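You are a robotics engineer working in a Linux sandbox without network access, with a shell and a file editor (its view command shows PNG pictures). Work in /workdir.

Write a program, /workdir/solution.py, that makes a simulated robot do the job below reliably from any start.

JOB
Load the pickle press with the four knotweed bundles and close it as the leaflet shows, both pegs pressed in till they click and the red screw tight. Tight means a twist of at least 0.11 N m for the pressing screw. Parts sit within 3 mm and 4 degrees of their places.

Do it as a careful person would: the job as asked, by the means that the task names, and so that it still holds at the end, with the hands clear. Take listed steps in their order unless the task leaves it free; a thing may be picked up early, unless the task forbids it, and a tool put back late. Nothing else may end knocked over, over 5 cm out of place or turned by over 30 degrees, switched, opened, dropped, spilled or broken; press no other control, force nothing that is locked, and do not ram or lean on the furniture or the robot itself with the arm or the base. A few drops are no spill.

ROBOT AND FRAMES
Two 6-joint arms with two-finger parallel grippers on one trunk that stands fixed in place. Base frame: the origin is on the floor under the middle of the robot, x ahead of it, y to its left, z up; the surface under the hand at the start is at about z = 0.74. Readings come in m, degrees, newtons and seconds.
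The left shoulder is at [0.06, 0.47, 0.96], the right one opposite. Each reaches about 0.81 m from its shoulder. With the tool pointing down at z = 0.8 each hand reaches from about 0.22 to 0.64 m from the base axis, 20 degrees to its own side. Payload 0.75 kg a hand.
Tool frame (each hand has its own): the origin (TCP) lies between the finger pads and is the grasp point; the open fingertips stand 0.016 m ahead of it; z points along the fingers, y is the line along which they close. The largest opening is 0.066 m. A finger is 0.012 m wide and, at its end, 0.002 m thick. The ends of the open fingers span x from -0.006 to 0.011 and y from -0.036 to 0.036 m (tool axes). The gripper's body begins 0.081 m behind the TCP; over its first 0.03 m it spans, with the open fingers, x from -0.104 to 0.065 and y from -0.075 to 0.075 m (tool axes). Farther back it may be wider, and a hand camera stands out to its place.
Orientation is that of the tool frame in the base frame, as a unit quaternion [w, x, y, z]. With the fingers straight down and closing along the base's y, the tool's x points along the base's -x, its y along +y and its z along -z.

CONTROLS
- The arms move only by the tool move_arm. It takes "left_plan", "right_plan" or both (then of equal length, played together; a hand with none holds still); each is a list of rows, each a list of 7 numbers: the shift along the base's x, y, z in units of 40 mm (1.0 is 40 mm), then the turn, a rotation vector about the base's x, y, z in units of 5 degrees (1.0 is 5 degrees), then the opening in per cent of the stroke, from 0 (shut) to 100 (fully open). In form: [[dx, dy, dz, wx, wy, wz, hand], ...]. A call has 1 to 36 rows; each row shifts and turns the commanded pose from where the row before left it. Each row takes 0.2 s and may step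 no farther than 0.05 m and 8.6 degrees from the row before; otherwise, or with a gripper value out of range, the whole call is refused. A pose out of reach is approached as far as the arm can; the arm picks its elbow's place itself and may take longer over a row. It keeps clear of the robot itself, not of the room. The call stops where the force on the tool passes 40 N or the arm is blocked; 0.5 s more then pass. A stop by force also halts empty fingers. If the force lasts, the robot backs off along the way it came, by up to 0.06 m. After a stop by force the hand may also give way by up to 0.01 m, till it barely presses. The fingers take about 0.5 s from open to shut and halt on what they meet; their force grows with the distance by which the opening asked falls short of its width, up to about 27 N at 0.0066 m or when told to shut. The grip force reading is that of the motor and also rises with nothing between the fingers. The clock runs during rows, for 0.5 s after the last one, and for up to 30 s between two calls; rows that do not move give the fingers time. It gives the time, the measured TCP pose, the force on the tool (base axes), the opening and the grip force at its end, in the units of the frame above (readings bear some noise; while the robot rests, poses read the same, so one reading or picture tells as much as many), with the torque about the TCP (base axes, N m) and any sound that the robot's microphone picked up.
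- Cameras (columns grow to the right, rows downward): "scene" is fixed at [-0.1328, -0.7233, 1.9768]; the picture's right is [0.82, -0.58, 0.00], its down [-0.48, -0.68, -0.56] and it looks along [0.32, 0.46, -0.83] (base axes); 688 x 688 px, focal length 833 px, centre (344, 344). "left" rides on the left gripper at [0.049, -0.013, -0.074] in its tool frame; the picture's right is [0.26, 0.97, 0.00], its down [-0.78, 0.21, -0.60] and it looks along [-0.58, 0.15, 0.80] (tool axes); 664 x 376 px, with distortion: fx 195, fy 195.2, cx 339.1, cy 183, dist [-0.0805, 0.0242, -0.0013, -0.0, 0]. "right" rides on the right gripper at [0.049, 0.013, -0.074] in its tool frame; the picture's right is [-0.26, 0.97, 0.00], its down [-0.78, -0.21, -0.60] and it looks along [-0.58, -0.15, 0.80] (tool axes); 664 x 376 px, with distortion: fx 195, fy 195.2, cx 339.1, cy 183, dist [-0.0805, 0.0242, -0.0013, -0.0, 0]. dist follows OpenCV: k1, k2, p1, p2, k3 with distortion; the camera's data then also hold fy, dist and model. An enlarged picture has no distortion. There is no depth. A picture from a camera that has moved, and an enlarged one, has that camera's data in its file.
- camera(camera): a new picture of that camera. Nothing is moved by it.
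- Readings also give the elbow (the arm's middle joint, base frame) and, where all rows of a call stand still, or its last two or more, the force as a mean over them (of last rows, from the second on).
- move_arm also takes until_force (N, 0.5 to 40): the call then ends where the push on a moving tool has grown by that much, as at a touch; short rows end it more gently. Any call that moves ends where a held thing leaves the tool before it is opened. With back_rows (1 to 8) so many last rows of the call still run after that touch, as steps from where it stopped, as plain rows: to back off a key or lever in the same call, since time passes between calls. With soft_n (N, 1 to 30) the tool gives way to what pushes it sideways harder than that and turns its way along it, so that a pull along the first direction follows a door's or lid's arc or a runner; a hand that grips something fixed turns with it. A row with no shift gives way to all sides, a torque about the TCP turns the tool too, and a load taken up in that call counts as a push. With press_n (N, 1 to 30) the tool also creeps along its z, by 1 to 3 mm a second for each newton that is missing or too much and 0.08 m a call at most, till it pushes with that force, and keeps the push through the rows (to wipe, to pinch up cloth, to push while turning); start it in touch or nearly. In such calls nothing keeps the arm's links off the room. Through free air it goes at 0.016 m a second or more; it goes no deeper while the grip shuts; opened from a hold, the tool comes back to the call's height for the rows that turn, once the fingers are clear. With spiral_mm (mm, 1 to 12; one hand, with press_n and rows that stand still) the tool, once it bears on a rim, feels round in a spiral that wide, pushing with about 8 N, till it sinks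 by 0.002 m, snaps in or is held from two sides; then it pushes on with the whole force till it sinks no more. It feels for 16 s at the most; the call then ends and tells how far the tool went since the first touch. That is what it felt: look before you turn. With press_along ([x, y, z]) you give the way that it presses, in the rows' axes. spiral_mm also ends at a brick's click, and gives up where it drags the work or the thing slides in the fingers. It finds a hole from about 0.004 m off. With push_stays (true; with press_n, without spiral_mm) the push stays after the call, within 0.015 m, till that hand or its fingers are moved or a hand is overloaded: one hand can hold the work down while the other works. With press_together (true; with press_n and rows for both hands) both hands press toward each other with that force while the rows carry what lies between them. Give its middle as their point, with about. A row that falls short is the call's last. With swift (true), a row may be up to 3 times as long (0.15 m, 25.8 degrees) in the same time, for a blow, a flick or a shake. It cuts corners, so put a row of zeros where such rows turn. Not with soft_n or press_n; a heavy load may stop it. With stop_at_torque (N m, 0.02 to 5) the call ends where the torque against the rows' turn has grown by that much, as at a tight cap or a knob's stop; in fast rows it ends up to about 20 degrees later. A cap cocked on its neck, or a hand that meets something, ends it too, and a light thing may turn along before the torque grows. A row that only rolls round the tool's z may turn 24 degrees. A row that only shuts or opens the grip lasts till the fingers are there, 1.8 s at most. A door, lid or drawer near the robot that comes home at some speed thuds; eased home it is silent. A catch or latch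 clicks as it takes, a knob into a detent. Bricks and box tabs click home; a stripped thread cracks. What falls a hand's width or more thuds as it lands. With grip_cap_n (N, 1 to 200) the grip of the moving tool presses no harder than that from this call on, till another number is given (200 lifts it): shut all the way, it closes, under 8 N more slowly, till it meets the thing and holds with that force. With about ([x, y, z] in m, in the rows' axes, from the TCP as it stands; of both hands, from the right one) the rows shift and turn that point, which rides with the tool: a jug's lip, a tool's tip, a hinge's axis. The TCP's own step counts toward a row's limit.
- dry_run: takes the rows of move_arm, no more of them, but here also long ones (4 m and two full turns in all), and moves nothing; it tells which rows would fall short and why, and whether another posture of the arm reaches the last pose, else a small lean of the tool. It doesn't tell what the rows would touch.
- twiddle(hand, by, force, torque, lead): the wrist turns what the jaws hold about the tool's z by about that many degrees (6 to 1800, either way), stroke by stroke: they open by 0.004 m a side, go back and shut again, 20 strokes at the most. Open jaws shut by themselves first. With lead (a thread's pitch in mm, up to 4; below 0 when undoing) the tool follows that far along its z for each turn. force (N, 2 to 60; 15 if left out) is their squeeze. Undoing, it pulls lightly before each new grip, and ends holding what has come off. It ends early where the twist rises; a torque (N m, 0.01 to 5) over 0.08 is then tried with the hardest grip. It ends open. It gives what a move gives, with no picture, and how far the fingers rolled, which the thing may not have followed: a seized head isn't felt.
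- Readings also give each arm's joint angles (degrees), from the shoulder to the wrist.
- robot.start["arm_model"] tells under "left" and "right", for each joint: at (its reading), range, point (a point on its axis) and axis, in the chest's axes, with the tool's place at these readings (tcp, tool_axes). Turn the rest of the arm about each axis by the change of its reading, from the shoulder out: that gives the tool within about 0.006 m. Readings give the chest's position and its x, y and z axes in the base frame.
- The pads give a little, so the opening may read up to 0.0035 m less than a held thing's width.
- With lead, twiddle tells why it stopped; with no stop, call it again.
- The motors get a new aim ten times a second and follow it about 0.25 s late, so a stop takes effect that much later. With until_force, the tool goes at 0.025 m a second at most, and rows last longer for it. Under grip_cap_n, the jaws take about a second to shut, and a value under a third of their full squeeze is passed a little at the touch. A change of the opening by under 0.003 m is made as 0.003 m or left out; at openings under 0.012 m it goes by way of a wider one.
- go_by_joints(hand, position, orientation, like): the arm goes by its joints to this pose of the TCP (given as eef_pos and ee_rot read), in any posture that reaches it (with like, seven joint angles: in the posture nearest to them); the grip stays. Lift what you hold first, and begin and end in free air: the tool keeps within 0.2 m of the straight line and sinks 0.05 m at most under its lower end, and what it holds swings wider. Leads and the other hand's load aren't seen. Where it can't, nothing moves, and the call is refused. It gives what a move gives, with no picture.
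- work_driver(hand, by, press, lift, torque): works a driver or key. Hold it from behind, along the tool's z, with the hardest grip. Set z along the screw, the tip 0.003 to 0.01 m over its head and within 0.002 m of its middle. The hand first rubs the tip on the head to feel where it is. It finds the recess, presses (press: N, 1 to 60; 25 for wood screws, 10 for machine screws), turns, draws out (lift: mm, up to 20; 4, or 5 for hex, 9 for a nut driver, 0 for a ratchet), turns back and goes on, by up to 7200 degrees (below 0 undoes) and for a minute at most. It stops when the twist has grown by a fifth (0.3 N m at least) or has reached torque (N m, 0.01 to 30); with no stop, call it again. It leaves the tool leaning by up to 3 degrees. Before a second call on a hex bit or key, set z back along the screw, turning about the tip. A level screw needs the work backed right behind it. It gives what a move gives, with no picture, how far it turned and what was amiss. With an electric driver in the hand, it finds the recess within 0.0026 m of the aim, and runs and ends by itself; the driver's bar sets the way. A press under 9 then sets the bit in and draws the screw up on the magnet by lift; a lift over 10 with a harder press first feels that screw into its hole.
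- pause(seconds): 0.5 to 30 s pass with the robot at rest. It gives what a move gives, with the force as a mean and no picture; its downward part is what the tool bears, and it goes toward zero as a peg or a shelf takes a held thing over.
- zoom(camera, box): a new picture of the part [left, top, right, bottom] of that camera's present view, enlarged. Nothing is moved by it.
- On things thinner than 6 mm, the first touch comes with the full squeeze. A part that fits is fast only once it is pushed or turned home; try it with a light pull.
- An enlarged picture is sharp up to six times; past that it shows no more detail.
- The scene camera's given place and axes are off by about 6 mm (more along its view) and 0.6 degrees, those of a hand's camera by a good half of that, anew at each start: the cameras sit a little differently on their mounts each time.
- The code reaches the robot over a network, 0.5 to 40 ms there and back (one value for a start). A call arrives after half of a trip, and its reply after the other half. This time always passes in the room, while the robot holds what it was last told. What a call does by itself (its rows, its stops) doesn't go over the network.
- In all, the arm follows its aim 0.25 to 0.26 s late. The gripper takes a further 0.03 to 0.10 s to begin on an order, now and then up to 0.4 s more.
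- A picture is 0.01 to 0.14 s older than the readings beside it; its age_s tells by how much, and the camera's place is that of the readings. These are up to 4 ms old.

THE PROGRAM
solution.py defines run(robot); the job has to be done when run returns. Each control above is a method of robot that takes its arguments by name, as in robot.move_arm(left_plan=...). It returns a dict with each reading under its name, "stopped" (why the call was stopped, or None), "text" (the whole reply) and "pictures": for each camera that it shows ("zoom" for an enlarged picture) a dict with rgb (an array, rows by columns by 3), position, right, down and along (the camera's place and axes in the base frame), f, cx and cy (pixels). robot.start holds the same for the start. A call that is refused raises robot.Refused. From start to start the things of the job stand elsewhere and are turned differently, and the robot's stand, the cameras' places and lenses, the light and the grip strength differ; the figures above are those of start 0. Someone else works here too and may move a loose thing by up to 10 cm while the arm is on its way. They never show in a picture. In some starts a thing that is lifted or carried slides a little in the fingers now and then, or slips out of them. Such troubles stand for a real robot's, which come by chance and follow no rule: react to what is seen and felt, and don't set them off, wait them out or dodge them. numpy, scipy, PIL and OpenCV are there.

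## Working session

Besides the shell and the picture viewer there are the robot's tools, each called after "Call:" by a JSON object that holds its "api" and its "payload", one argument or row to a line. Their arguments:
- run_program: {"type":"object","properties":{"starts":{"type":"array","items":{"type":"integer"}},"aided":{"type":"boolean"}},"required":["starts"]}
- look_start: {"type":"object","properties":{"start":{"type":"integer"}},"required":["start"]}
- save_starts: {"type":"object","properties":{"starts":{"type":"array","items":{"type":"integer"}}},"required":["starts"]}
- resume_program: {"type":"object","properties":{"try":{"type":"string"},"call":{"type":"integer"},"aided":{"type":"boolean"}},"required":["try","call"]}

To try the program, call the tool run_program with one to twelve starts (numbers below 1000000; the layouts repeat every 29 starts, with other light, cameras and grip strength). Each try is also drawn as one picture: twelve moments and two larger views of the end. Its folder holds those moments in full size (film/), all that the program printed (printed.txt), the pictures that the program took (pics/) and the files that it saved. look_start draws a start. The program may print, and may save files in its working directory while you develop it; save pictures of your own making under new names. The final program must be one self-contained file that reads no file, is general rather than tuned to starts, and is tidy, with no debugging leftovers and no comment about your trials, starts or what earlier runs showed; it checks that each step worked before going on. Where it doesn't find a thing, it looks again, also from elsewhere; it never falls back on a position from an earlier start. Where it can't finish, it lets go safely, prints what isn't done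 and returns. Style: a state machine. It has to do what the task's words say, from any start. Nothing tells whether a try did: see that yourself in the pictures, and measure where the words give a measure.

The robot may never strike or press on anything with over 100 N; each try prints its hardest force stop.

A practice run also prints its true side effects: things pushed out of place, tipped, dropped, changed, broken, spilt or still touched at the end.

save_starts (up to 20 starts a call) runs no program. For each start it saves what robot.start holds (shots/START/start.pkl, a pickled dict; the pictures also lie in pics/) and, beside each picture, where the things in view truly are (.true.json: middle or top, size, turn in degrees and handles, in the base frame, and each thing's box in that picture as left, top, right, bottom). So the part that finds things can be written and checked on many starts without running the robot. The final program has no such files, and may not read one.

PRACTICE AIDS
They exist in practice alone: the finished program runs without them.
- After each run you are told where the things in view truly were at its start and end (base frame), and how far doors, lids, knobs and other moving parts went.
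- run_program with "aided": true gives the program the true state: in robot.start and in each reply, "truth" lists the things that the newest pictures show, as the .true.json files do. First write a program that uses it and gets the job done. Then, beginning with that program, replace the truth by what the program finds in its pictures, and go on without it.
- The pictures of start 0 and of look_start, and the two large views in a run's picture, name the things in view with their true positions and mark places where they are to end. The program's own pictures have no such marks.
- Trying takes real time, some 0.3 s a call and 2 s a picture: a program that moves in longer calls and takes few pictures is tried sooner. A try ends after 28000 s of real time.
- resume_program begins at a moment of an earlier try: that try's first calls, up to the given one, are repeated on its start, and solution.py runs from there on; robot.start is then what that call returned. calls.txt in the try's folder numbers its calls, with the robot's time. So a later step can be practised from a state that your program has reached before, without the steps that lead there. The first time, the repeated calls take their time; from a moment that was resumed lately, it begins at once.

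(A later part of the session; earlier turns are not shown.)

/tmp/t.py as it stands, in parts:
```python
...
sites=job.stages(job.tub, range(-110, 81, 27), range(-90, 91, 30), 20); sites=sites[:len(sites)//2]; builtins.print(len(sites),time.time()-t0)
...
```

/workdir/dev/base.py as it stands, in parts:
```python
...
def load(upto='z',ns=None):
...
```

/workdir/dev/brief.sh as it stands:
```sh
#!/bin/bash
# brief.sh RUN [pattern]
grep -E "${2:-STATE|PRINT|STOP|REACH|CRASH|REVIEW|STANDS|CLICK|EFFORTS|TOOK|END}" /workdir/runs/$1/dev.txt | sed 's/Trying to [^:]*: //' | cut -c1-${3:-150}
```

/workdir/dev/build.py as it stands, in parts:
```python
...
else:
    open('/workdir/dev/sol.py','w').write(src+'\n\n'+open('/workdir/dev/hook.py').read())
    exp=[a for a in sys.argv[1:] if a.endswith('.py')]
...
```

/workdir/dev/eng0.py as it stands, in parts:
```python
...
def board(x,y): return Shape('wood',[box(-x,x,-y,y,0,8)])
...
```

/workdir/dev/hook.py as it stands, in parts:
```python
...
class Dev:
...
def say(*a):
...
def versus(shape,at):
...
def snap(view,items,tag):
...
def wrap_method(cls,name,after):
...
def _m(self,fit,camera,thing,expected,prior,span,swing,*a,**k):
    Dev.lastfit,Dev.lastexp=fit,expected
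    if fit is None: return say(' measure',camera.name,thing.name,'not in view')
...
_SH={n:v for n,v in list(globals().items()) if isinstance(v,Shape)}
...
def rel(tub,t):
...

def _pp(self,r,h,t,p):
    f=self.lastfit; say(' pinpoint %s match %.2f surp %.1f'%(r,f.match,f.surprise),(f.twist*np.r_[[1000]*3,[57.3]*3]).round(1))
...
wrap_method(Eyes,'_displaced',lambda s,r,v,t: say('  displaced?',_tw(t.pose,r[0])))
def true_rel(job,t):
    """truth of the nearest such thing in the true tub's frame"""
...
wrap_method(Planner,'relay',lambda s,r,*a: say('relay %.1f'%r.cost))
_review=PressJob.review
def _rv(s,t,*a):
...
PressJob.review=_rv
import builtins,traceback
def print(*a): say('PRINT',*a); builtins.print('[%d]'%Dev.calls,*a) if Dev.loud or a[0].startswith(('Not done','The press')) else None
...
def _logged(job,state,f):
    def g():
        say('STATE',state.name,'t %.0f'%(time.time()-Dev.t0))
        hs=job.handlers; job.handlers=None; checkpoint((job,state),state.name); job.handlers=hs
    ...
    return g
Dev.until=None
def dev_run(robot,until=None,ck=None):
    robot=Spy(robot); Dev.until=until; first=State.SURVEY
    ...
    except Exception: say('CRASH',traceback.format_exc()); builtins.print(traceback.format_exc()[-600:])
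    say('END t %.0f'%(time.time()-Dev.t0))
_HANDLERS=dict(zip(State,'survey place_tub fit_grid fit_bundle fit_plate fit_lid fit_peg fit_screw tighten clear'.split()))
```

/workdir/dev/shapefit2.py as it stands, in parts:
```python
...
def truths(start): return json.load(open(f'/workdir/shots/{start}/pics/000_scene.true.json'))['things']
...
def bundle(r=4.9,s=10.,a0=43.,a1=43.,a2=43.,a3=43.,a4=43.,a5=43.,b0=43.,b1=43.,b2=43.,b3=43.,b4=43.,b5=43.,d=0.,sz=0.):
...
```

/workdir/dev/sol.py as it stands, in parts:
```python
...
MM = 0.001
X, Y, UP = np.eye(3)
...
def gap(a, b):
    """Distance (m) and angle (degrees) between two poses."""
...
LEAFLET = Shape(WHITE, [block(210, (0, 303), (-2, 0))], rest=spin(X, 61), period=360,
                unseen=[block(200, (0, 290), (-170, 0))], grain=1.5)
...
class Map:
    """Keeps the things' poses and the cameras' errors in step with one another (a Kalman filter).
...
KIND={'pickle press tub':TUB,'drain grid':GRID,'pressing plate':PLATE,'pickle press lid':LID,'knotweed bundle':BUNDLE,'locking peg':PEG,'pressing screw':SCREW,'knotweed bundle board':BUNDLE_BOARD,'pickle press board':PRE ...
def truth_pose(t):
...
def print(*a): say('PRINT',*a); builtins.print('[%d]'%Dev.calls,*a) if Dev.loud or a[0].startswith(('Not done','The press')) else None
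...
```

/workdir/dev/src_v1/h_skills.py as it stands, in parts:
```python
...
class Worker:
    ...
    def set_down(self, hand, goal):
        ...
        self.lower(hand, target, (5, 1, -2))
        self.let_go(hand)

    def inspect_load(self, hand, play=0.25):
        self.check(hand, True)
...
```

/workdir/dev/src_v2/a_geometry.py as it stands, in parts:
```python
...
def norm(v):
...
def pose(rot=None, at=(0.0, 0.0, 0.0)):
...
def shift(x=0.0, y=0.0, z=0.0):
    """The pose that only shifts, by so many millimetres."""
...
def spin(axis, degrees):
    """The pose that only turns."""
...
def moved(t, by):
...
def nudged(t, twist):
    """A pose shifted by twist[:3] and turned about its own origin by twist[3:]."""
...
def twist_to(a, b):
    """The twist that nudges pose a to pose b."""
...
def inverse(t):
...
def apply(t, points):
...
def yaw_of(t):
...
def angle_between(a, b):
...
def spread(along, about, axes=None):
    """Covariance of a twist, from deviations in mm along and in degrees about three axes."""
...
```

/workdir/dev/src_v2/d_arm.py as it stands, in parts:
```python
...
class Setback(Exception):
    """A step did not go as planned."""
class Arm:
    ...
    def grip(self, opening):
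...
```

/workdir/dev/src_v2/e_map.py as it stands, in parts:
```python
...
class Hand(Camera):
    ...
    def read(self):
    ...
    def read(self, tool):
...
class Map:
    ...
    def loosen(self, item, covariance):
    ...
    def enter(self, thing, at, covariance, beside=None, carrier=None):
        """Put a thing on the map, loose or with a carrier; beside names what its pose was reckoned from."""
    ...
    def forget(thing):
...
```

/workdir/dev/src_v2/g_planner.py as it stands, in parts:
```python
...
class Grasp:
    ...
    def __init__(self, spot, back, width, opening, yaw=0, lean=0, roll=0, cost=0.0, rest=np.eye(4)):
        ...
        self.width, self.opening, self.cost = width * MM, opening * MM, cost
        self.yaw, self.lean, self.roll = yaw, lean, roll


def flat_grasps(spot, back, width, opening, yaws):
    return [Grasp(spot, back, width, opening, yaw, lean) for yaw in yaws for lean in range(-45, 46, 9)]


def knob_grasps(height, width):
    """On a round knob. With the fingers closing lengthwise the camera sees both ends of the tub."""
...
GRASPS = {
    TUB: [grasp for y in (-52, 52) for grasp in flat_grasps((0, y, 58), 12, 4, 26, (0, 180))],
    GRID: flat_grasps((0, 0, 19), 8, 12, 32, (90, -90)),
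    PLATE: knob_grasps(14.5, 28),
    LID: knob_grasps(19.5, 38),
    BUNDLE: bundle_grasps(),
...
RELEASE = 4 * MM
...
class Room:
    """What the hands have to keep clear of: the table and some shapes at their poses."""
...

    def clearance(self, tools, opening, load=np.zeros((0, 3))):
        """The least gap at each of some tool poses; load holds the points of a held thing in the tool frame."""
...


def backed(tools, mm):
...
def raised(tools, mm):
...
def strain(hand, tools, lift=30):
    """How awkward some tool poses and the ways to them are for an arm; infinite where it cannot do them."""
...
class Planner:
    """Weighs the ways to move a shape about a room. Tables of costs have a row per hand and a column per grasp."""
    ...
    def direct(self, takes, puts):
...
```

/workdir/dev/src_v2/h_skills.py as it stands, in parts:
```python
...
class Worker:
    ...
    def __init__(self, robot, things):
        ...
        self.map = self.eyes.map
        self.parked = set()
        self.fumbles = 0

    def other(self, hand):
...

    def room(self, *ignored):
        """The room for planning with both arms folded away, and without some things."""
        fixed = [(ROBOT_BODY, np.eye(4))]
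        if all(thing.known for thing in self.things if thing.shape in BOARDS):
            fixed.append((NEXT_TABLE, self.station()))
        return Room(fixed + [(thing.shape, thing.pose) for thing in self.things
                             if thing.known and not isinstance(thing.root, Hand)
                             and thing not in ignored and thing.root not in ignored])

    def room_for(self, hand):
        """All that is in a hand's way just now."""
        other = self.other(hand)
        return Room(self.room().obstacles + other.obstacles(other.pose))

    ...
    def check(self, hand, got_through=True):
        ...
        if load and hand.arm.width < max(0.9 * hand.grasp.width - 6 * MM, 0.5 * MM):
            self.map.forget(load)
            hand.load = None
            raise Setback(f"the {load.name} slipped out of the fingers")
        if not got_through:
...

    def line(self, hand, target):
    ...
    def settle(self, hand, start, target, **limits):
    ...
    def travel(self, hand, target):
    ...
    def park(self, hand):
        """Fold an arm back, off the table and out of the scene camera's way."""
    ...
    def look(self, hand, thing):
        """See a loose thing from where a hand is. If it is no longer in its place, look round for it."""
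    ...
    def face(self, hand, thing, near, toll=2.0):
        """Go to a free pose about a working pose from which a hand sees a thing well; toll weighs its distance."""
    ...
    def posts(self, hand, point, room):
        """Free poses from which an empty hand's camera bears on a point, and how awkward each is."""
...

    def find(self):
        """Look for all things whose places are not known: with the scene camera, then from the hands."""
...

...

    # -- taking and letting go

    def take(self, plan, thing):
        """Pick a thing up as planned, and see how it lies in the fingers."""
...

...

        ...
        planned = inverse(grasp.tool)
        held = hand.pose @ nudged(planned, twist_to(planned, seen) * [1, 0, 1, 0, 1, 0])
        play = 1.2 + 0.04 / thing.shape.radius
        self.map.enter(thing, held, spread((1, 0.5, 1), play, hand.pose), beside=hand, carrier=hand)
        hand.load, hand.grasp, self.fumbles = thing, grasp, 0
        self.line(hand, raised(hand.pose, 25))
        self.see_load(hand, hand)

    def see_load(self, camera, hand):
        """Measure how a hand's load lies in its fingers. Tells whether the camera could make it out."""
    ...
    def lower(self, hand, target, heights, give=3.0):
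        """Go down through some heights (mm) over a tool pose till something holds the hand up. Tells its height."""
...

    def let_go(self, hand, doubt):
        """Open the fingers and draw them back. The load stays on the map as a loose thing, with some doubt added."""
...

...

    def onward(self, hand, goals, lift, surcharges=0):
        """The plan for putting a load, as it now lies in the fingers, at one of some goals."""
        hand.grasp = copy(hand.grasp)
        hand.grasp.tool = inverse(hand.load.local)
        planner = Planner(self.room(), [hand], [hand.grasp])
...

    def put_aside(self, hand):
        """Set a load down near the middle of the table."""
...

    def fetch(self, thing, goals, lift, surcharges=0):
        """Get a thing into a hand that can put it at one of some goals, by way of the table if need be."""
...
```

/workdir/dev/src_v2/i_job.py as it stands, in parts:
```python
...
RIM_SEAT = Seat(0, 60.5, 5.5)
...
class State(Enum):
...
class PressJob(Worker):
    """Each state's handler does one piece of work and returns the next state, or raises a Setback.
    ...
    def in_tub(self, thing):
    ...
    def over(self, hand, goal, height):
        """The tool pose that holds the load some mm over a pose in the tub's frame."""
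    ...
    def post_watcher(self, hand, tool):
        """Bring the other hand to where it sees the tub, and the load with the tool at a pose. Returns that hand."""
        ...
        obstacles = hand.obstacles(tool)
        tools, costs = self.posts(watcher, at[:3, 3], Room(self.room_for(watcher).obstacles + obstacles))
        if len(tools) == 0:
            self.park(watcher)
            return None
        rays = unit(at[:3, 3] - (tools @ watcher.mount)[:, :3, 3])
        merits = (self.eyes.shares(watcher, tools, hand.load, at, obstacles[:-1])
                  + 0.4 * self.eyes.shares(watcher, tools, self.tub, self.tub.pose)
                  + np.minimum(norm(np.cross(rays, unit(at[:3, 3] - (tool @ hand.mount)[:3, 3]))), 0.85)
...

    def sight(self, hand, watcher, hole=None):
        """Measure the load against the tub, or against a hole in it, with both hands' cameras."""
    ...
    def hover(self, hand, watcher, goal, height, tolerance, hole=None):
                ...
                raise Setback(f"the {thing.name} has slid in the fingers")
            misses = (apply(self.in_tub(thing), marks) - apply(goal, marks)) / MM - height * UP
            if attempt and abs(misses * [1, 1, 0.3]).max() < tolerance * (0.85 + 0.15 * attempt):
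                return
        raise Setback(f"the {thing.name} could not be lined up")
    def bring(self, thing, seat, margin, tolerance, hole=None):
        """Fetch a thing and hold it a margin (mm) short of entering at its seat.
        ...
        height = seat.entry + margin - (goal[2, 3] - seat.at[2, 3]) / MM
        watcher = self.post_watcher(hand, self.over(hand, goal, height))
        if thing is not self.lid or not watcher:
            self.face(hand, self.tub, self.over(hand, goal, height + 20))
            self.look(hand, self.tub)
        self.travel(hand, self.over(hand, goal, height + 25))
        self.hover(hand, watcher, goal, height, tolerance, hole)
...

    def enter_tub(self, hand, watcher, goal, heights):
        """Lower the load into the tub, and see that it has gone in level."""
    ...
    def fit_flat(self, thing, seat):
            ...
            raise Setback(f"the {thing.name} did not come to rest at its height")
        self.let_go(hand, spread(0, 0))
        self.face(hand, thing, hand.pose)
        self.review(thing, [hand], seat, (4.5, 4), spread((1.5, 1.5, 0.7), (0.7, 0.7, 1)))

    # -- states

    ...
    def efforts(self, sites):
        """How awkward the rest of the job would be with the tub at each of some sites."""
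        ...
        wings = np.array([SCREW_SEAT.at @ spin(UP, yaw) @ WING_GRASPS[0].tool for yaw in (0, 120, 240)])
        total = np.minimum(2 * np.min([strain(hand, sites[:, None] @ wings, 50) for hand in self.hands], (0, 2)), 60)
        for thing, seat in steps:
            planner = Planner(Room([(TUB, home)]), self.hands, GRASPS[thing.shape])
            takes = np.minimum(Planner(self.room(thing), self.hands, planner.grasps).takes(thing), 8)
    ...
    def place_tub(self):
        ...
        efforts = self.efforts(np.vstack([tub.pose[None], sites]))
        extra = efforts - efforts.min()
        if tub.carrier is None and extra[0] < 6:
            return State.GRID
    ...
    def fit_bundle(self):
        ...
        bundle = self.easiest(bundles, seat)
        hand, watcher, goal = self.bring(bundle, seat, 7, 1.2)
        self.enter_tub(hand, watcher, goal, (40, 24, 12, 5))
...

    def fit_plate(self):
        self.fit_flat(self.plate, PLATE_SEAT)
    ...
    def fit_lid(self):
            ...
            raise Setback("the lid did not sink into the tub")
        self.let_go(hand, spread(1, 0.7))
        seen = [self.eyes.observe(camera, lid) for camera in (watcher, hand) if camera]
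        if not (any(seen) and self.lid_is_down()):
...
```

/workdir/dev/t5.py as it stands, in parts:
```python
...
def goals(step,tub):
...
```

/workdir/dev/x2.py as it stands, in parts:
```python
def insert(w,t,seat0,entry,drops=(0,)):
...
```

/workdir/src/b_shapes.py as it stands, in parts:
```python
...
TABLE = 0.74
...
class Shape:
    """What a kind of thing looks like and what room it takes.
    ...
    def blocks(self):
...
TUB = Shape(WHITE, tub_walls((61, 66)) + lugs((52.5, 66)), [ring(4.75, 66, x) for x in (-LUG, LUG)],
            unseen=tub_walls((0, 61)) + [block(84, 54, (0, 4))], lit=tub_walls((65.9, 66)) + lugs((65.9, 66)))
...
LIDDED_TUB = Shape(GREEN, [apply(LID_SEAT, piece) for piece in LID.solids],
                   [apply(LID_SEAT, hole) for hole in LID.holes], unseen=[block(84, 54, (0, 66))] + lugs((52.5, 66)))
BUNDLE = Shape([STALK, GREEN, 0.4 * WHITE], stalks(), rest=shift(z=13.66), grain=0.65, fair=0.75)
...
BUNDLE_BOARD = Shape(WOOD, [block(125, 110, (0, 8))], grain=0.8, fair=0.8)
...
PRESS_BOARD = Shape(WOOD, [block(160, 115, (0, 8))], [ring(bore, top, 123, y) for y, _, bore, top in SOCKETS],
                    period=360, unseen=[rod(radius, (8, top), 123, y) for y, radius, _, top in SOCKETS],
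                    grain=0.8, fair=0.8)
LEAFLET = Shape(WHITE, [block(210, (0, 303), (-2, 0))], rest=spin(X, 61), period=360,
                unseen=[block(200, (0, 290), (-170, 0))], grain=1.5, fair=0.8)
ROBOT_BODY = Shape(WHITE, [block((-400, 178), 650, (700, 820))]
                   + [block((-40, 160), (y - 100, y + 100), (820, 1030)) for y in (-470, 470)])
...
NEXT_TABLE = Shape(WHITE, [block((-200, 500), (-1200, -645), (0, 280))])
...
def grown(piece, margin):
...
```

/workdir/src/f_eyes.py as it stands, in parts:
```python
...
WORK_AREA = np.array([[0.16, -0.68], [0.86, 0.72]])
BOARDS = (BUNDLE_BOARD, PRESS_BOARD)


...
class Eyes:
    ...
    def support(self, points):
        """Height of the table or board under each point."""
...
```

```bash
cd /workdir; python3 - <<'E'
def sub(f,a,b,n=1):
    s=open(f).read(); assert s.count(a)>=1,(f,a); open(f,'w').write(s.replace(a,b,n))
def between(f,a,b,new):
    s=open(f).read(); i=s.index(a); j=s.index(b,i) if b else len(s); open(f,'w').write(s[:i]+new+s[j:])
f='src/g_planner.py'
sub(f,'''        self.yaw, self.lean, self.roll = yaw, lean, roll
''','''        self.yaw, self.lean, self.roll = yaw, lean, roll

    def narrowed(self):
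        """This grasp for tight places: less wide open and less deep."""
        other = copy(self)
        other.tool, other.opening = backed(self.tool, 1.5), min(self.opening, self.width + 4.5 * MM)
        return other
''')
sub(f,'''    def clearance(self, tools''','''    def leeway(self, points):
        """The least distance of each set of points from anything but the boards' decks, as seen from above."""
        corner, cell = np.array([-0.2, -1.0]), 2 * MM
        plan = np.ones((1000, 700), np.uint8)
        for shape, at in self.obstacles:
            for piece in shape.blocks[shape in BOARDS:]:
                cv2.fillConvexPoly(plan, cv2.convexHull(np.int32((apply(at, piece)[:, :2] - corner) / cell)), 0)
        x, y = np.moveaxis(np.int32((points[..., :2] - corner) / cell), -1, 0)
        return cell * cv2.distanceTransform(plan, cv2.DIST_L2, 5)[y, x].min(-1)

    def clearance(self, tools''')

f='src/h_skills.py'
sub(f,"        self.parked = set()\n","        self.parked, self.blocked_spots = set(), []\n")
between(f,"    def room(self, *ignored)","    def room_for",'''    def room(self, *ignored):
        """The room for planning with both arms folded away, and without some things."""
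        obstacles = [(ROBOT_BODY, np.eye(4))]
        if all(thing.known for thing in self.things if thing.shape in BOARDS):
            obstacles.append((NEXT_TABLE, self.station()))
        for thing in self.things:
            if not isinstance(thing.root, Hand) and thing not in ignored and thing.root not in ignored:
                at = thing.pose if thing.known else thing.last_seen if thing.local is None else None
                obstacles += [] if at is None else [(thing.shape, at)]
        return Room(obstacles)

''')
sub(f,'''            self.map.forget(load)
            hand.load = None
''','''            self.map.forget(load)
            hand.load, load.last_seen[2, 3] = None, TABLE + load.shape.rest[2, 3]
''')
sub(f,'''        held = hand.pose @ nudged(planned, twist_to(planned, seen) * [1, 0, 1, 0, 1, 0])
        play = 1.2 + 0.04 / thing.shape.radius
        self.map.enter(thing, held, spread((1, 0.5, 1), play, hand.pose), beside=hand, carrier=hand)
        hand.load, hand.grasp, self.fumbles = thing, grasp, 0
        self.line(hand, raised(hand.pose, 25))
        self.see_load(hand, hand)
''','''        hand.grasp, self.fumbles = copy(grasp), 0
        self.hold(hand, thing, nudged(planned, twist_to(planned, seen) * [1, 0, 1, 0, 1, 0]))
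        self.line(hand, raised(hand.pose, 25))
        self.see_load(hand, hand)
        if gap(planned, thing.local)[1] < 9:
            hand.grasp.tool = inverse(thing.local)

    def hold(self, hand, thing, local):
        """Note that the fingers have closed on a thing, about at a pose in the tool frame."""
        play = 1.2 + 0.04 / thing.shape.radius
        self.map.enter(thing, hand.pose @ local, spread((1, 0.5, 1), play, hand.pose), beside=hand, carrier=hand)
        hand.load = thing
''')
between(f,"    def let_go(","    def onward(",'''    def release(self, hand):
        """Open the fingers a little. The load stays on the map as a loose thing."""
        self.map.enter(hand.load, hand.load.pose, spread(0, 0), beside=hand.load)
        hand.load = None
        hand.arm.grip(hand.grasp.width + RELEASE)

    def let_go(self, hand):
        tool = hand.pose
        self.release(hand)
        self.line(hand, backed(tool, 45))

    def stages(self, thing, xs=range(-130, 121, 42), ys=range(-480, 481, 48), step=30):
        """Poses in which a thing would lie flat and free on the table or a board."""
        shape, station, found = thing.shape, self.station(), []
        for x in xs:
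            for y in ys:
                for yaw in range(0, shape.period, step):
                    at = station @ shift(x, y) @ spin(UP, yaw) @ shape.rest
                    outline = apply(at, grown(shape.skin, 10 * MM))
                    heights = self.eyes.support(outline)
                    if (np.ptp(heights) == 0 and apply(inverse(station), outline)[:, 0].min() > -0.17
                            and all(norm(at[:2, 3] - spot) > 0.025 for spot in self.blocked_spots)):
                        found.append(moved(at, UP * (heights[0] - TABLE)))
        found = np.reshape(found, (-1, 4, 4))
        leeway = self.room(thing).leeway(apply(found, shape.skin))
        found = found[leeway >= min(18 * MM, leeway.max(initial=0) - 4 * MM)]
        return np.vstack([found, found @ spin(UP, 180)]) if shape.period == 180 else found

    def set_down(self, hand, goal):
        """Lay the load down at a free place."""
        thing = hand.load

        def tool(height):
            return raised(goal @ inverse(thing.local), height)

        self.park(self.other(hand))
        self.travel(hand, tool(32))
        self.see_load(hand, hand)
        self.settle(hand, tool(32), tool(18), within=2 * MM, tries=2)
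        self.see_load(hand, hand)
        if self.lower(hand, tool(0), (8, 4, 0, -3, -6, -9, -12)) > 5 + len(self.blocked_spots):
            self.blocked_spots.append(goal[:2, 3])
            self.line(hand, tool(32))
            raise Setback(f"the {thing.name} met something on the way down")
        self.let_go(hand)
        self.map.loosen(thing, spread((3, 3, 2), (2, 2, 4)))

''')
sub(f,'''        hand.grasp = copy(hand.grasp)
        hand.grasp.tool''','''        hand.grasp.tool''')
between(f,"    def fetch(",None,'''    def first_leg(self, thing, goals, lift, surcharges):
        """How best to take a loose thing towards one of some goals, and where to set it down on the way, if at all."""
        for grasps in (GRASPS[thing.shape], [grasp.narrowed() for grasp in GRASPS[thing.shape]]):
            planner = Planner(self.room(thing), self.hands, grasps)
            takes, puts = planner.takes(thing), planner.puts(goals, lift, surcharges)
            plan = planner.direct(takes, puts)
            if plan.cost >= 9 and np.isfinite(takes).any():
                stages = self.stages(thing)
                relay = planner.relay(takes, puts, stages, 30 + 50 * norm(stages[:, :2, 3] - goals[0, :2, 3]))
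                if relay.cost + 1 < plan.cost:
                    return relay, stages[relay.choice]
            if np.isfinite(plan.cost):
                return plan, None
        self.inspect(thing)
        raise Setback(f"no hand can bring the {thing.name} to its place")

    def fetch(self, thing, goals, lift, surcharges=0):
        """Get a thing into a hand that can put it at one of some goals, by way of the table if need be."""
        for hand in self.hands:
            if hand.load is thing and self.fumbles < 3:
                self.see_load(hand, hand)
                plan = self.onward(hand, goals, lift, surcharges)
                if plan.cost < 12:
                    return plan
            if hand.load:
                self.put_aside(hand)
        for _ in range(3):
            plan, stage = self.first_leg(thing, goals, lift, surcharges)
            self.take(plan, thing)
            if stage is None:
                return plan
            self.set_down(plan.hand, stage)
        raise Setback(f"the {thing.name} does not come to lie handily")
''')
between(f,"    def find(self)","    # -- taking",'''    def overlook(self, spot):
        """Bring the nearer free hand to where it sees a spot on the table. Returns that hand, or None."""
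        for hand in sorted(self.hands, key=lambda hand: norm(hand.arm.shoulder[:2] - spot)):
            if not hand.load:
                self.park(self.other(hand))
                tools, costs = self.posts(hand, np.r_[spot, TABLE + 0.04], self.room_for(hand))
                if len(tools):
                    whim = self.chance.uniform(0, 0.12 * self.fumbles, len(costs))
                    self.travel(hand, tools[(costs + whim - 3 * tools[:, 2, 3]).argmin()])
                    return hand
        return None

    def inspect(self, thing):
        """Take a fresh look at a loose thing from near by."""
        hand = self.overlook(thing.pose[:2, 3])
        self.map.loosen(thing, spread(3, 3))
        if hand:
            self.look(hand, thing)

    def find(self):
        """Look for all things whose places are not known: with the scene camera, then from the hands."""
        def missing():
            return [thing for thing in self.things if thing.local is None]

        if not missing():
            return
        for hand in self.hands:
            if not hand.load:
                self.park(hand)
        if self.eyes.search(self.scene, missing()):
            return
        spots = [thing.last_seen[:2, 3] for thing in missing() if thing.last_seen is not None]
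        if any(thing.shape is BUNDLE for thing in missing()):
            spots += [(0.55, 0.4), (0.36, 0.4), (0.42, 0.05), (0.55, -0.3), (0.36, -0.4)]
        else:
            spots += [(0.55, -0.3), (0.36, -0.4), (0.42, 0.05), (0.55, 0.4), (0.36, 0.4)]
        for spot in np.array(spots):
            hand = self.overlook(spot)
            if hand and self.eyes.search(hand, missing(), np.clip([spot - 0.22, spot + 0.22], *WORK_AREA)):
                return
        raise Setback("not found: " + ", ".join(thing.name for thing in missing()))

''')
sub(f,"        self.fumbles = 0\n","        self.fumbles, self.chance = 0, np.random.default_rng(0)\n")

f='src/i_job.py'
sub(f,'''        tools, costs = self.posts(watcher, at[:3, 3], Room(''','''        middle = (at[:3, 3] + apply(self.tub.pose, RIM_SEAT.at[:3, 3]) / 2) / 1.5
        tools, costs = self.posts(watcher, middle, Room(''')
sub(f,"+ 0.4 * self.eyes.shares(watcher, tools, self.tub, self.tub.pose)","+ 1.5 * self.eyes.shares(watcher, tools, self.tub, self.tub.pose)")
sub(f,"def sight(self, hand, watcher, hole=None)","def sight(self, hand, watcher=None, hole=None)")
sub(f,'''            misses = (apply(self.in_tub(thing), marks) - apply(goal, marks)) / MM - height * UP
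            if attempt and abs(misses * [1, 1, 0.3]).max() < tolerance * (0.85 + 0.15 * attempt):
''','''            misses = (apply(self.in_tub(thing), marks) - apply(goal, marks)) / MM - level * UP
            if (attempt or tolerance > 2) and abs(misses * [1, 1, 0.3]).max() < tolerance * (0.85 + 0.15 * attempt):
''')
sub(f,'''        watcher = self.post_watcher(hand, self.over(hand, goal, height))
''','''        watcher = None if thing.shape is BUNDLE else self.post_watcher(hand, self.over(hand, goal, height))
''')
sub(f,'''        if thing is not self.lid or not watcher:
            self.face(hand, self.tub, self.over(hand, goal, height + 20))
            self.look(hand, self.tub)
''','''        if not watcher:
            self.park(self.other(hand))
        if thing is not self.lid or not watcher:
            self.face(hand, self.tub, self.over(hand, goal, height + 20))
            self.look(hand, self.tub)
''')
sub(f,'''        if len(tools) == 0:
            self.park(watcher)
            return None
''','''        if len(tools) == 0:
            return None
''')
between(f,"    def enter_tub(","    # -- states",'''    def enter_tub(self, hand, goal, heights):
        """Lower the load into the tub through some heights (mm) over its goal."""
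        if self.lower(hand, self.over(hand, goal, 0), heights) > heights[-1] + 4:
            self.line(hand, raised(hand.pose, 15))
            raise Setback(f"the {hand.load.name} caught on the tub")

    def sits(self, thing, hand, seat, within):
        """Look at a part that was let go at its seat. Tells whether it is within (mm, degrees) of it."""
        local = self.in_tub(thing)
        flat = moved(spin(UP, yaw_of(local)), np.r_[local[:2, 3], seat.at[2, 3]])
        self.map.enter(thing, self.tub.pose @ flat, spread((1.5, 1.5, 0.5), (0.7, 0.7, 1.5)), self.tub, self.tub)
        self.map.loosen(self.tub, spread((1, 1, 0), (0, 0, 0.6)))
        if not (self.eyes.observe(hand, self.tub) and self.eyes.observe(hand, thing)):
            return False
        distance, angle = min((gap(thing.local, seat.at @ spin(UP, yaw)) for yaw in (0, 180)), key=lambda off: off[1])
        return distance < within[0] * MM and angle < within[1]

    def review(self, thing, hand, seat, within):
        """Count a part as fitted if it is seen to sit in its place."""
        self.face(hand, thing, hand.pose)
        if not self.sits(thing, hand, seat, within):
            self.map.enter(thing, thing.pose, spread(1, 1), beside=thing)
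            raise Setback(f"the {thing.name} does not sit in its place")

    def fit_flat(self, thing, seat):
        """Put the grid or the plate into the tub, down to where it rests."""
        hand, _, goal = self.bring(thing, seat, 11, 1.1)
        self.enter_tub(hand, goal, seat.entry - np.array([0, 6, 14]))
        self.see_load(hand, hand)
        if angle_between(self.in_tub(thing)[:3, 2], UP) > 5:
            raise Setback(f"the {thing.name} is askew")
        heights = [height for height in (34, 20, 10, 4, 0, -3, -6, -9) if height < seat.entry - 14]
        if self.lower(hand, self.over(hand, goal, 0), heights) > 6:
            raise Setback(f"the {thing.name} stuck on the way down")
        self.let_go(hand)
        self.review(thing, hand, seat, (4.5, 3.5))

''')
sub(f,'''        extra = efforts - efforts.min()
''','''        extra = efforts - efforts.min()
''')
sub(f,'''        total = np.minimum(2 * np.min([strain(hand, sites[:, None] @ wings, 50) for hand in self.hands], (0, 2)), 60)
''','''        total = np.minimum(2 * np.min([strain(hand, sites[:, None] @ wings, 50) for hand in self.hands], (0, 2)), 60)
        total += 10 * np.exp(-self.room(self.tub).leeway(apply(sites, TUB.skin)) / (25 * MM))
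''')
between(f,"        hand, watcher, goal = self.bring(bundle, seat, 7, 1.2)","    def fit_plate",'''        hand, _, goal = self.bring(bundle, seat, 7, 2.5)
        self.enter_tub(hand, goal, (44, 28, 14))
        self.sight(hand)
        for tries_left in (3, 2, 1, 0):
            self.settle(hand, self.over(hand, goal, 9), self.over(hand, goal, 0.5), within=0.8 * MM, tries=4)
            tool = hand.pose
            self.release(hand)
            if self.sits(bundle, hand, seat, (1.7, 2.8)) or not tries_left:
                break
            if hand.arm.grip(0) < hand.grasp.width - 6 * MM:
                hand.arm.grip(hand.grasp.width + RELEASE)
                break
            self.hold(hand, bundle, inverse(hand.pose) @ bundle.pose)
            goal = pose(goal[:3, :3], seat.at[:3, 3])
        self.line(hand, backed(tool, 45))
        self.review(bundle, hand, seat, (2.6, 3.8))
        return State.BUNDLES

''')
sub(f,'''        self.let_go(hand, spread(1, 0.7))
''','''        self.let_go(hand)
        self.map.loosen(lid, spread(1, 0.7))
''')
sub(f,"        self.let_go(hand, spread(0, 0))\n","        self.let_go(hand)\n")
sub('src/f_eyes.py',"BOARDS = (BUNDLE_BOARD, PRESS_BOARD)\n","")
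sub('src/b_shapes.py',"LEAFLET = Shape(","BOARDS = (BUNDLE_BOARD, PRESS_BOARD)\nLEAFLET = Shape(")

f='dev/hook.py'
between(f,"def _pp(","def true_rel",'''_absorb=Map.absorb
def _ab(s,fit,*a): Dev.absorbed=fit; _absorb(s,fit,*a)
Map.absorb=_ab
def _pp(self,r,h,t,p):
    f=Dev.absorbed
    if not r: return say(' pinpoint',h.name,'failed')
    say(' pinpoint %s match %.2f surp %.1f'%(h.name,f.match,f.surprise),(f.twist*np.r_[[1000]*3,[57.3]*3]).round(1))
    if Dev.keep: snap(f.view,[(t.shape,f.pose,(0,0,255))],h.name+'_pin')
wrap_method(Eyes,'pinpoint',_pp)

def _obs(self,r,cam,t):
    if Dev.lastfit is None: return
    f=Dev.absorbed if r else Dev.lastfit
    if f is not Dev.lastfit: say('  refit %s match %.2f surp %.1f'%(t.name,f.match,f.surprise),(f.twist*np.r_[[1000]*3,[57.3]*3]).round(1),versus(t.shape,f.pose))
    if not r: say('  UNSEEN',cam.name,t.name)
    if Dev.keep: snap(f.view,[(t.shape,Dev.lastexp,(0,200,255)),(t.shape,f.pose,(0,0,255))],cam.name+'_'+t.name+('' if r else '_BAD'))
    if not r or f is not Dev.lastfit or f.match<t.shape.fair-.05:
        v=f.view; os.makedirs('o',exist_ok=True)
        pickle.dump(dict(png=cv2.imencode('.png',v.rgb)[1],hidden=np.packbits(v.hidden),focal=v.focal,centre=v.centre,camera=v.camera,blockers=v.blockers,shape=[n for n,x in _SH.items() if x is t.shape][0],exp=Dev.lastexp,prior=Dev.lastprior,tool=t.carrier.pose if isinstance(t.carrier,Hand) else None,truth=Dev.truth.get(TUB if t.shape is LIDDED_TUB else t.shape)),open('o/%04d_%s_%s.pkl'%(Dev.calls,cam.name,t.name.replace(' ','_')),'wb'))
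wrap_method(Eyes,'observe',_obs)
''')
sub(f,"Dev.lastfit,Dev.lastexp=fit,expected","Dev.lastfit,Dev.lastexp,Dev.lastprior=fit,expected,prior")
between(f,"_review=PressJob.review","import builtins,traceback","wrap_method(PressJob,'sits',lambda s,r,t,*a: say('REVIEW',r,t.name,rel(s.tub,t),true_rel(s,t)))\n")
sub(f,"say('END t %.0f'%(time.time()-Dev.t0))","say('END t %.0f cpu %.0f'%(time.time()-Dev.t0,time.process_time()))")
sub(f,"say('STATE',state.name,'t %.0f'%(time.time()-Dev.t0))","say('STATE',state.name,'t %.0f cpu %.0f'%(time.time()-Dev.t0,time.process_time()))")
sub(f,"Dev.until=None\n","Dev.until=None; PressJob.PATIENCE=7\n")
E
python3 dev/build.py && cat /tmp/t.py
```

```text
import sys; sys.path.insert(0,'/workdir/dev')
from sol import *
import sol, pickle, os, resource
os.chdir('/tmp')
class R:
    start=pickle.load(open('/workdir/shots/4/start.pkl','rb'))
    class Refused(Exception): pass
job=PressJob(R())
import truths
T=truths.th(4); used=set()
for t in job.things:
    for i,x in enumerate(T):
        if i not in used and KIND.get(x['name']) is t.shape:
            used.add(i); at=truth_pose(x)
            if t.shape is LEAFLET: at=moved(spin(UP,x['yaw'])@shift(y=-96)@LEAFLET.rest,[x['centre'][0],x['centre'][1],TABLE])
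            job.map.enter(t,at,spread(1,1)); break
t0=time.time()
sites=job.stages(job.tub, range(-110, 81, 27), range(-90, 91, 30), 20); sites=sites[:len(sites)//2]; builtins.print(len(sites),time.time()-t0)
e=job.efforts(np.vstack([job.tub.pose[None],sites])); builtins.print(time.time()-t0,e[0],[(round(e[1+i],1),sites[i][:2,3].round(3),round(yaw_of(sites[i]))) for i in np.argsort(e[1:])[:8]])
t0=time.time(); b=job.easiest(job.bundles,BUNDLE_SEATS[0]); builtins.print(time.time()-t0,b.pose[:3,3], resource.getrusage(0).ru_maxrss/1e3)
```

```bash
cd /workdir; cat > dev/off.py <<'E'
import sys; sys.path.insert(0,'/workdir/dev')
from sol import *
import sol, pickle, os, truths
from builtins import print
os.chdir('/tmp')
def job_for(s):
    class R:
        start=pickle.load(open(f'/workdir/shots/{s}/start.pkl','rb'))
        class Refused(Exception): pass
    job=PressJob(R()); T=truths.th(s); used=set()
    for t in job.things:
        for i,x in enumerate(T):
            if i not in used and KIND.get(x['name']) is t.shape:
                used.add(i); at=truth_pose(x)
                if t.shape is LEAFLET: at=moved(spin(UP,x['yaw'])@shift(y=-96)@LEAFLET.rest,[x['centre'][0],x['centre'][1],TABLE])
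                job.map.enter(t,at,spread(1,1)); break
    return job
E
cat > /tmp/t.py <<'E'
import sys; sys.path.insert(0,'/workdir/dev')
from off import *
for s in map(int,sys.argv[1:]):
    job=job_for(s)
    if not all(t.known for t in job.things): print(s,'unknown',[t.name for t in job.things if not t.known]); continue
    t0=time.time()
    sites=job.stages(job.tub, range(-110, 81, 27), range(-90, 91, 30), 20); sites=sites[:len(sites)//2]
    e=job.efforts(np.vstack([job.tub.pose[None],sites])); i=e[1:].argmin(); lee=job.room(job.tub).leeway(apply(sites[i],TUB.skin))
    print(s,len(sites),'%.0fs'%(time.time()-t0),'now %.0f best %.0f'%(e[0],e[1+i]),sites[i][:2,3].round(2),round(yaw_of(sites[i])),'lee %.0f'%(lee*1000),'move %.0f'%(1000*gap(sites[i],job.tub.pose)[0]))
E
(python3 /tmp/t.py 0 1 2 3 4 5 6 7 8 9 10 11 12 13 14 > /tmp/o1 2>&1 & python3 /tmp/t.py 15 16 17 18 19 20 21 22 23 24 25 26 27 28 > /tmp/o2 2>&1; wait); cat /tmp/o1 /tmp/o2
```

```text
0 74 6s now 107 best 38 [0.37 0.05] -2 lee 64 move 82
1 18 5s now 49 best 40 [ 0.37 -0.03] 2 lee 40 move 32
2 65 6s now 44 best 43 [0.36 0.11] -3 lee 58 move 46
3 15 5s now 48 best 42 [0.44 0.11] 162 lee 22 move 24
4 93 6s now 49 best 40 [0.36 0.08] 159 lee 62 move 51
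5 unknown ['leaflet']
6 106 6s now 113 best 45 [0.37 0.08] 98 lee 33 move 118
7 unknown ['leaflet']
8 unknown ['leaflet']
9 unknown ['leaflet']
10 71 6s now 108 best 39 [0.39 0.04] 135 lee 37 move 85
11 86 6s now 57 best 47 [0.42 0.15] 40 lee 34 move 90
12 90 6s now 44 best 31 [0.38 0.09] 162 lee 54 move 44
13 8 5s now 49 best 34 [0.32 0.02] 99 lee 32 move 122
14 69 6s now 42 best 35 [0.33 0.07] 0 lee 44 move 36
15 110 6s now 49 best 36 [ 0.33 -0.03] 80 lee 39 move 59
16 unknown ['leaflet']
17 104 6s now 65 best 47 [0.44 0.1 ] 136 lee 36 move 75
18 120 7s now 41 best 35 [0.37 0.05] -3 lee 62 move 78
19 unknown ['leaflet']
20 6 6s now 48 best 38 [0.38 0.07] 0 lee 40 move 48
21 62 6s now 119 best 40 [0.4  0.07] 140 lee 29 move 87
22 unknown ['leaflet']
23 unknown ['leaflet']
24 unknown ['leaflet']
25 unknown ['peg']
26 31 5s now 43 best 37 [0.37 0.06] -3 lee 48 move 46
27 89 6s now 41 best 35 [0.36 0.1 ] -4 lee 68 move 57
28 unknown ['leaflet']
```

Call:
{"api": "run_program", "payload": {
  "starts": [4,2,12,1],
  "aided": true
}}

```text
start 4: the program ran to its end; ended at 514 s after 271 calls; force stops 0; side effects: none; picture: runs/044_start4/film.png
truly, at the start (base frame, m): pickle press tub middle [0.409, 0.067, 0.773], turned -143.0 degrees; drain grid middle [0.391, 0.267, 0.761], turned 0.0 degrees; knotweed bundle middle [0.306, 0.415, 0.762], turned 11.0 degrees; knotweed bundle middle [0.364, 0.394, 0.762], turned -2.0 degrees; knotweed bundle middle [0.418, 0.39, 0.762], turned 1.0 degrees; knotweed bundle middle [0.507, 0.439, 0.761], turned 131.0 degrees; pressing plate middle [0.368, -0.116, 0.758], turned 2.0 degrees; pickle press lid middle [0.387, -0.248, 0.761], turned 3.0 degrees; locking peg middle [0.348, -0.361, 0.758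], turned -87.0 degrees; locking peg middle [0.539, -0.077, 0.75], turned -104.0 degrees; pressing screw middle [0.337, -0.459, 0.753], turned 33.0 degrees; pickle press board middle [0.386, -0.232, 0.754], turned -87.0 degrees; knotweed bundle board middle [0.391, 0.329, 0.744], turned -90.0 degrees; pickle press leaflet middle [0.679, 0.041, 0.873], turned -89.0 degrees
truly, at the end (base frame, m): pickle press tub middle [0.365, 0.081, 0.773], turned -180.0 degrees; drain grid middle [0.365, 0.08, 0.757], turned -179.0 degrees; knotweed bundle middle [0.306, 0.415, 0.762], turned 11.0 degrees; knotweed bundle middle [0.427, 0.08, 0.762], turned -178.0 degrees; knotweed bundle middle [0.304, 0.075, 0.762], turned 2.0 degrees; knotweed bundle middle [0.507, 0.439, 0.761], turned 131.0 degrees; pressing plate middle [0.368, -0.116, 0.758], turned 2.0 degrees; pickle press lid middle [0.387, -0.248, 0.761], turned 3.0 degrees; locking peg middle [0.348, -0.361, 0.758], turned -87.0 degrees; locking peg middle [0.539, -0.077, 0.75], turned -104.0 degrees; pressing screw middle [0.337, -0.459, 0.753], turned 33.0 degrees; pickle press board middle [0.386, -0.232, 0.754], turned -87.0 degrees; knotweed bundle board middle [0.391, 0.329, 0.744], turned -90.0 degrees
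[271] Not done: lay the four bundles on the grid; put the plate on the bundles; put the lid on; press both pegs in till they click; put the screw into the lid; tighten the screw

start 2: the program ran to its end; ended at 1037 s after 736 calls; force stops 0; side effects: none; picture: runs/044_start2/film.png
truly, at the start (base frame, m): pickle press tub middle [0.407, 0.12, 0.773], turned -167.0 degrees; drain grid middle [0.4, 0.317, 0.761], turned -3.0 degrees; knotweed bundle middle [0.265, 0.496, 0.754], turned -4.0 degrees; knotweed bundle middle [0.38, 0.446, 0.762], turned -5.0 degrees; knotweed bundle middle [0.434, 0.439, 0.762], turned -2.0 degrees; knotweed bundle middle [0.499, 0.471, 0.762], turned -31.0 degrees; pressing plate middle [0.368, -0.062, 0.758], turned 6.0 degrees; pickle press lid middle [0.381, -0.181, 0.761], turned 6.0 degrees; locking peg middle [0.325, -0.315, 0.758], turned 15.0 degrees; locking peg middle [0.483, -0.433, 0.75], turned -67.0 degrees; pressing screw middle [0.337, -0.394, 0.753], turned 48.0 degrees; pickle press board middle [0.379, -0.165, 0.754], turned -84.0 degrees; knotweed bundle board middle [0.404, 0.379, 0.744], turned -93.0 degrees; pickle press leaflet middle [0.682, 0.163, 0.873], turned -92.0 degrees
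truly, at the end (base frame, m): pickle press tub middle [0.406, 0.122, 0.773], turned -168.0 degrees; drain grid middle [0.404, 0.121, 0.757], turned -168.0 degrees; knotweed bundle middle [0.347, 0.106, 0.762], turned 15.0 degrees; knotweed bundle middle [0.467, 0.132, 0.762], turned -168.0 degrees; knotweed bundle middle [0.383, 0.119, 0.762], turned -168.0 degrees; knotweed bundle middle [0.427, 0.128, 0.762], turned -167.0 degrees; pressing plate middle [0.404, 0.123, 0.786], turned 13.0 degrees; pickle press lid middle [0.381, -0.181, 0.761], turned 6.0 degrees; locking peg middle [0.324, -0.314, 0.758], turned 105.0 degrees; locking peg middle [0.483, -0.433, 0.75], turned -67.0 degrees; pressing screw middle [0.337, -0.394, 0.753], turned 48.0 degrees; pickle press board middle [0.379, -0.165, 0.754], turned -84.0 degrees; knotweed bundle board middle [0.404, 0.379, 0.744], turned -93.0 degrees
[736] Not done: put the plate on the bundles; put the lid on; press both pegs in till they click; put the screw into the lid; tighten the screw

start 12: the program ran to its end; ended at 948 s after 631 calls; force stops 0; side effects: pickle peg0 is still touched; picture: runs/044_start12/film.png
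truly, at the start (base frame, m): pickle press tub middle [0.42, 0.105, 0.773], turned -92.0 degrees; drain grid middle [0.468, 0.291, 0.761], turned 172.0 degrees; knotweed bundle middle [0.298, 0.48, 0.762], turned 13.0 degrees; knotweed bundle middle [0.372, 0.443, 0.762], turned -3.0 degrees; knotweed bundle middle [0.426, 0.439, 0.762], turned 0.0 degrees; knotweed bundle middle [0.526, 0.482, 0.759], turned 60.0 degrees; pressing plate middle [0.416, -0.084, 0.758], turned -1.0 degrees; pickle press lid middle [0.414, -0.204, 0.761], turned -1.0 degrees; locking peg middle [0.658, -0.265, 0.75], turned -114.0 degrees; locking peg middle [0.379, -0.337, 0.758], turned 57.0 degrees; pressing screw middle [0.501, -0.418, 0.753], turned 150.0 degrees; pickle press board middle [0.414, -0.188, 0.754], turned -91.0 degrees; knotweed bundle board middle [0.398, 0.378, 0.744], turned -91.0 degrees; pickle press leaflet middle [0.679, 0.08, 0.873], turned -91.0 degrees
truly, at the end (base frame, m): pickle press tub middle [0.355, 0.106, 0.773], turned 145.0 degrees; drain grid middle [0.354, 0.108, 0.757], turned -35.0 degrees; knotweed bundle middle [0.336, 0.122, 0.762], turned 145.0 degrees; knotweed bundle middle [0.304, 0.143, 0.762], turned -34.0 degrees; knotweed bundle middle [0.373, 0.095, 0.762], turned 147.0 degrees; knotweed bundle middle [0.402, 0.072, 0.762], turned 145.0 degrees; pressing plate middle [0.354, 0.105, 0.786], turned -35.0 degrees; pickle press lid middle [0.356, 0.105, 0.813], turned -35.0 degrees; locking peg middle [0.288, -0.382, 0.778], turned 62.0 degrees; locking peg middle [0.435, 0.051, 0.811], turned -67.0 degrees; pressing screw middle [0.501, -0.418, 0.753], turned 150.0 degrees; blue tea bowl middle [0.373, -0.588, 0.763], turned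 -90.0 degrees; blue tea bowl middle [0.277, -0.62, 0.763], turned -90.0 degrees; pickle press board middle [0.415, -0.188, 0.754], turned -91.0 degrees; side-handled teapot middle [0.328, -0.703, 0.771], turned -90.0 degrees; ringed tea tray middle [0.5, -0.695, 0.746], turned -90.0 degrees
[631] Not done: press both pegs in till they click; put the screw into the lid; tighten the screw

start 1: the program ran to its end; ended at 486 s after 290 calls; force stops 0; side effects: none; picture: runs/044_start1/film.png
truly, at the start (base frame, m): pickle press tub middle [0.404, -0.026, 0.773], turned -180.0 degrees; drain grid middle [0.378, 0.15, 0.76], turned 117.0 degrees; knotweed bundle middle [0.518, 0.332, 0.759], turned -79.0 degrees; knotweed bundle middle [0.363, 0.35, 0.762], turned 0.0 degrees; knotweed bundle middle [0.417, 0.347, 0.762], turned 3.0 degrees; knotweed bundle middle [0.547, 0.179, 0.754], turned -165.0 degrees; pressing plate middle [0.41, -0.189, 0.758], turned 0.0 degrees; pickle press lid middle [0.41, -0.309, 0.761], turned 0.0 degrees; locking peg middle [0.622, -0.484, 0.75], turned 127.0 degrees; locking peg middle [0.477, -0.515, 0.75], turned 159.0 degrees; pressing screw middle [0.449, -0.441, 0.761], turned -88.0 degrees; knotweed bundle board middle [0.392, 0.286, 0.744], turned -88.0 degrees; pickle press leaflet middle [0.682, 0.005, 0.873], turned -84.0 degrees; pickle press board middle [0.41, -0.293, 0.754], turned -90.0 degrees
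truly, at the end (base frame, m): pickle press tub middle [0.404, -0.026, 0.773], turned -180.0 degrees; drain grid middle [0.405, -0.026, 0.757], turned -179.0 degrees; knotweed bundle middle [0.463, 0.467, 0.754], turned 122.0 degrees; knotweed bundle middle [0.399, 0.101, 0.754], turned -145.0 degrees; knotweed bundle middle [0.417, 0.347, 0.762], turned 3.0 degrees; knotweed bundle middle [0.547, 0.179, 0.754], turned -165.0 degrees; pressing plate middle [0.41, -0.189, 0.758], turned 0.0 degrees; pickle press lid middle [0.41, -0.309, 0.761], turned 0.0 degrees; locking peg middle [0.622, -0.484, 0.75], turned 127.0 degrees; locking peg middle [0.477, -0.515, 0.75], turned 159.0 degrees; pressing screw middle [0.449, -0.441, 0.761], turned -88.0 degrees; knotweed bundle board middle [0.392, 0.286, 0.744], turned -88.0 degrees; pickle press board middle [0.41, -0.293, 0.754], turned -90.0 degrees
[290] Not done: lay the four bundles on the grid; put the plate on the bundles; put the lid on; press both pegs in till they click; put the screw into the lid; tighten the screw
```

```bash
cd /workdir; for s in 4 1; do echo "== $s"; dev/brief.sh 044_start$s "STATE|PRINT|STOP|REACH|CRASH|REVIEW|STANDS|CLICK|TOOK|END|UNSEEN|SOUND" 125; done
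```

```text
== 4
[0 0] STATE SURVEY t 0 cpu 0
[36 12] STATE TUB t 70 cpu 31
[50 69] TOOK tub left yaw lean roll 180 0 0 cost 0.4
[52 72]   UNSEEN left tub
[63 90] STATE GRID t 104 cpu 41
[79 116] TOOK grid left yaw lean roll -90 9 0 cost 0.5
[125 173] REVIEW True grid [-1.2  1.   4. ] yaw 0.2 tilt 0.2 TRUE [-1.  0.  4.] yaw 0 tilt 0
[125 173] STATE BUNDLES t 160 cpu 52
[139 214] TOOK bundle left yaw lean roll -90 0 -23 cost 3.3
[157 242] REVIEW True bundle [62.  -0.5 21.6] yaw 0.7 tilt 0.3 TRUE [62.  0. 22.] yaw 1 tilt 0
[161 247] REVIEW True bundle [62.2 -0.7 21.5] yaw 0.9 tilt 0.2 TRUE [62.  0. 22.] yaw 1 tilt 0
[161 247] STATE BUNDLES t 215 cpu 75
[176 288] TOOK bundle left yaw lean roll 90 0 -23 cost 4.1
[200 321] REVIEW True bundle [-61.3  -0.7  21.6] yaw 1.4 tilt 0.3 TRUE [-61.  -3.  22.] yaw 1 tilt 0
[204 325] REVIEW False bundle [-61.   -2.6  21.6] yaw 1.3 tilt 0.2 TRUE [-62.  -3.  22.] yaw 2 tilt 0
[204 325] PRINT the bundle does not sit in its place
[204 325] STATE BUNDLES t 283 cpu 98
[213 346] PRINT the fingers met something on the way to the bundle
[213 346] STATE BUNDLES t 302 cpu 107
[224 376] PRINT the fingers met something on the way to the bundle
[224 376] STATE BUNDLES t 323 cpu 117
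[236 410] PRINT the fingers met something on the way to the bundle
[236 410] STATE BUNDLES t 348 cpu 130
[248 443] PRINT the fingers met something on the way to the bundle
[248 443] STATE BUNDLES t 371 cpu 142
[259 476] PRINT the fingers met something on the way to the bundle
[259 476] STATE BUNDLES t 397 cpu 156
[270 509] PRINT the fingers met something on the way to the bundle
[271 514] PRINT Not done: lay the four bundles on the grid; put the plate on the bundles; put the lid on; press both pegs in 
[271 514] END t 420 cpu 169
== 1
[0 0] STATE SURVEY t 0 cpu 0
[30 12] STATE TUB t 56 cpu 23
[30 12] STATE GRID t 66 cpu 29
[44 60] TOOK grid left yaw lean roll 90 -18 0 cost 2.1
[47 66] PRINT the left hand has no free way
[47 66] STATE GRID t 87 cpu 34
[59 82] PRINT the grid has slid in the fingers
[59 82] STATE GRID t 105 cpu 39
[101 136] REVIEW True grid [0.2 0.1 4.1] yaw 0.0 tilt 0.1 TRUE [1. 0. 4.] yaw 1 tilt 0
[101 136] STATE BUNDLES t 147 cpu 50
[118 181] TOOK bundle left yaw lean roll -90 -16 -23 cost 4.7
[124 194]   UNSEEN left tub
[124 194] PRINT the tub is not to be seen
[124 194] STATE BUNDLES t 188 cpu 67
[131 204]   UNSEEN left tub
[131 204] PRINT the tub is not to be seen
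[131 204] STATE BUNDLES t 196 cpu 69
[141 217]   UNSEEN left tub
[141 217] PRINT the tub is not to be seen
[142 220] STATE BUNDLES t 208 cpu 72
[168 265] TOOK bundle left yaw lean roll -90 0 0 cost 7.1
[194 312] TOOK bundle left yaw lean roll -90 0 0 cost 6.7
[222 361] TOOK bundle left yaw lean roll 90 0 0 cost 9.8
[236 387] PRINT the bundle does not come to lie handily
[236 387] STATE BUNDLES t 316 cpu 102
[250 418] TOOK bundle left yaw lean roll 90 -16 -23 cost 5.9
[257 434]   UNSEEN left tub
[257 434] PRINT the tub is not to be seen
[257 434] STATE BUNDLES t 353 cpu 118
[268 449]   UNSEEN left tub
[268 449] PRINT the tub is not to be seen
[269 452] STATE BUNDLES t 367 cpu 122
[275 459]   UNSEEN left tub
[275 459] PRINT the tub is not to be seen
[290 486] PRINT Not done: lay the four bundles on the grid; put the plate on the bundles; put the lid on; press both pegs in 
[290 486] END t 386 cpu 124
```

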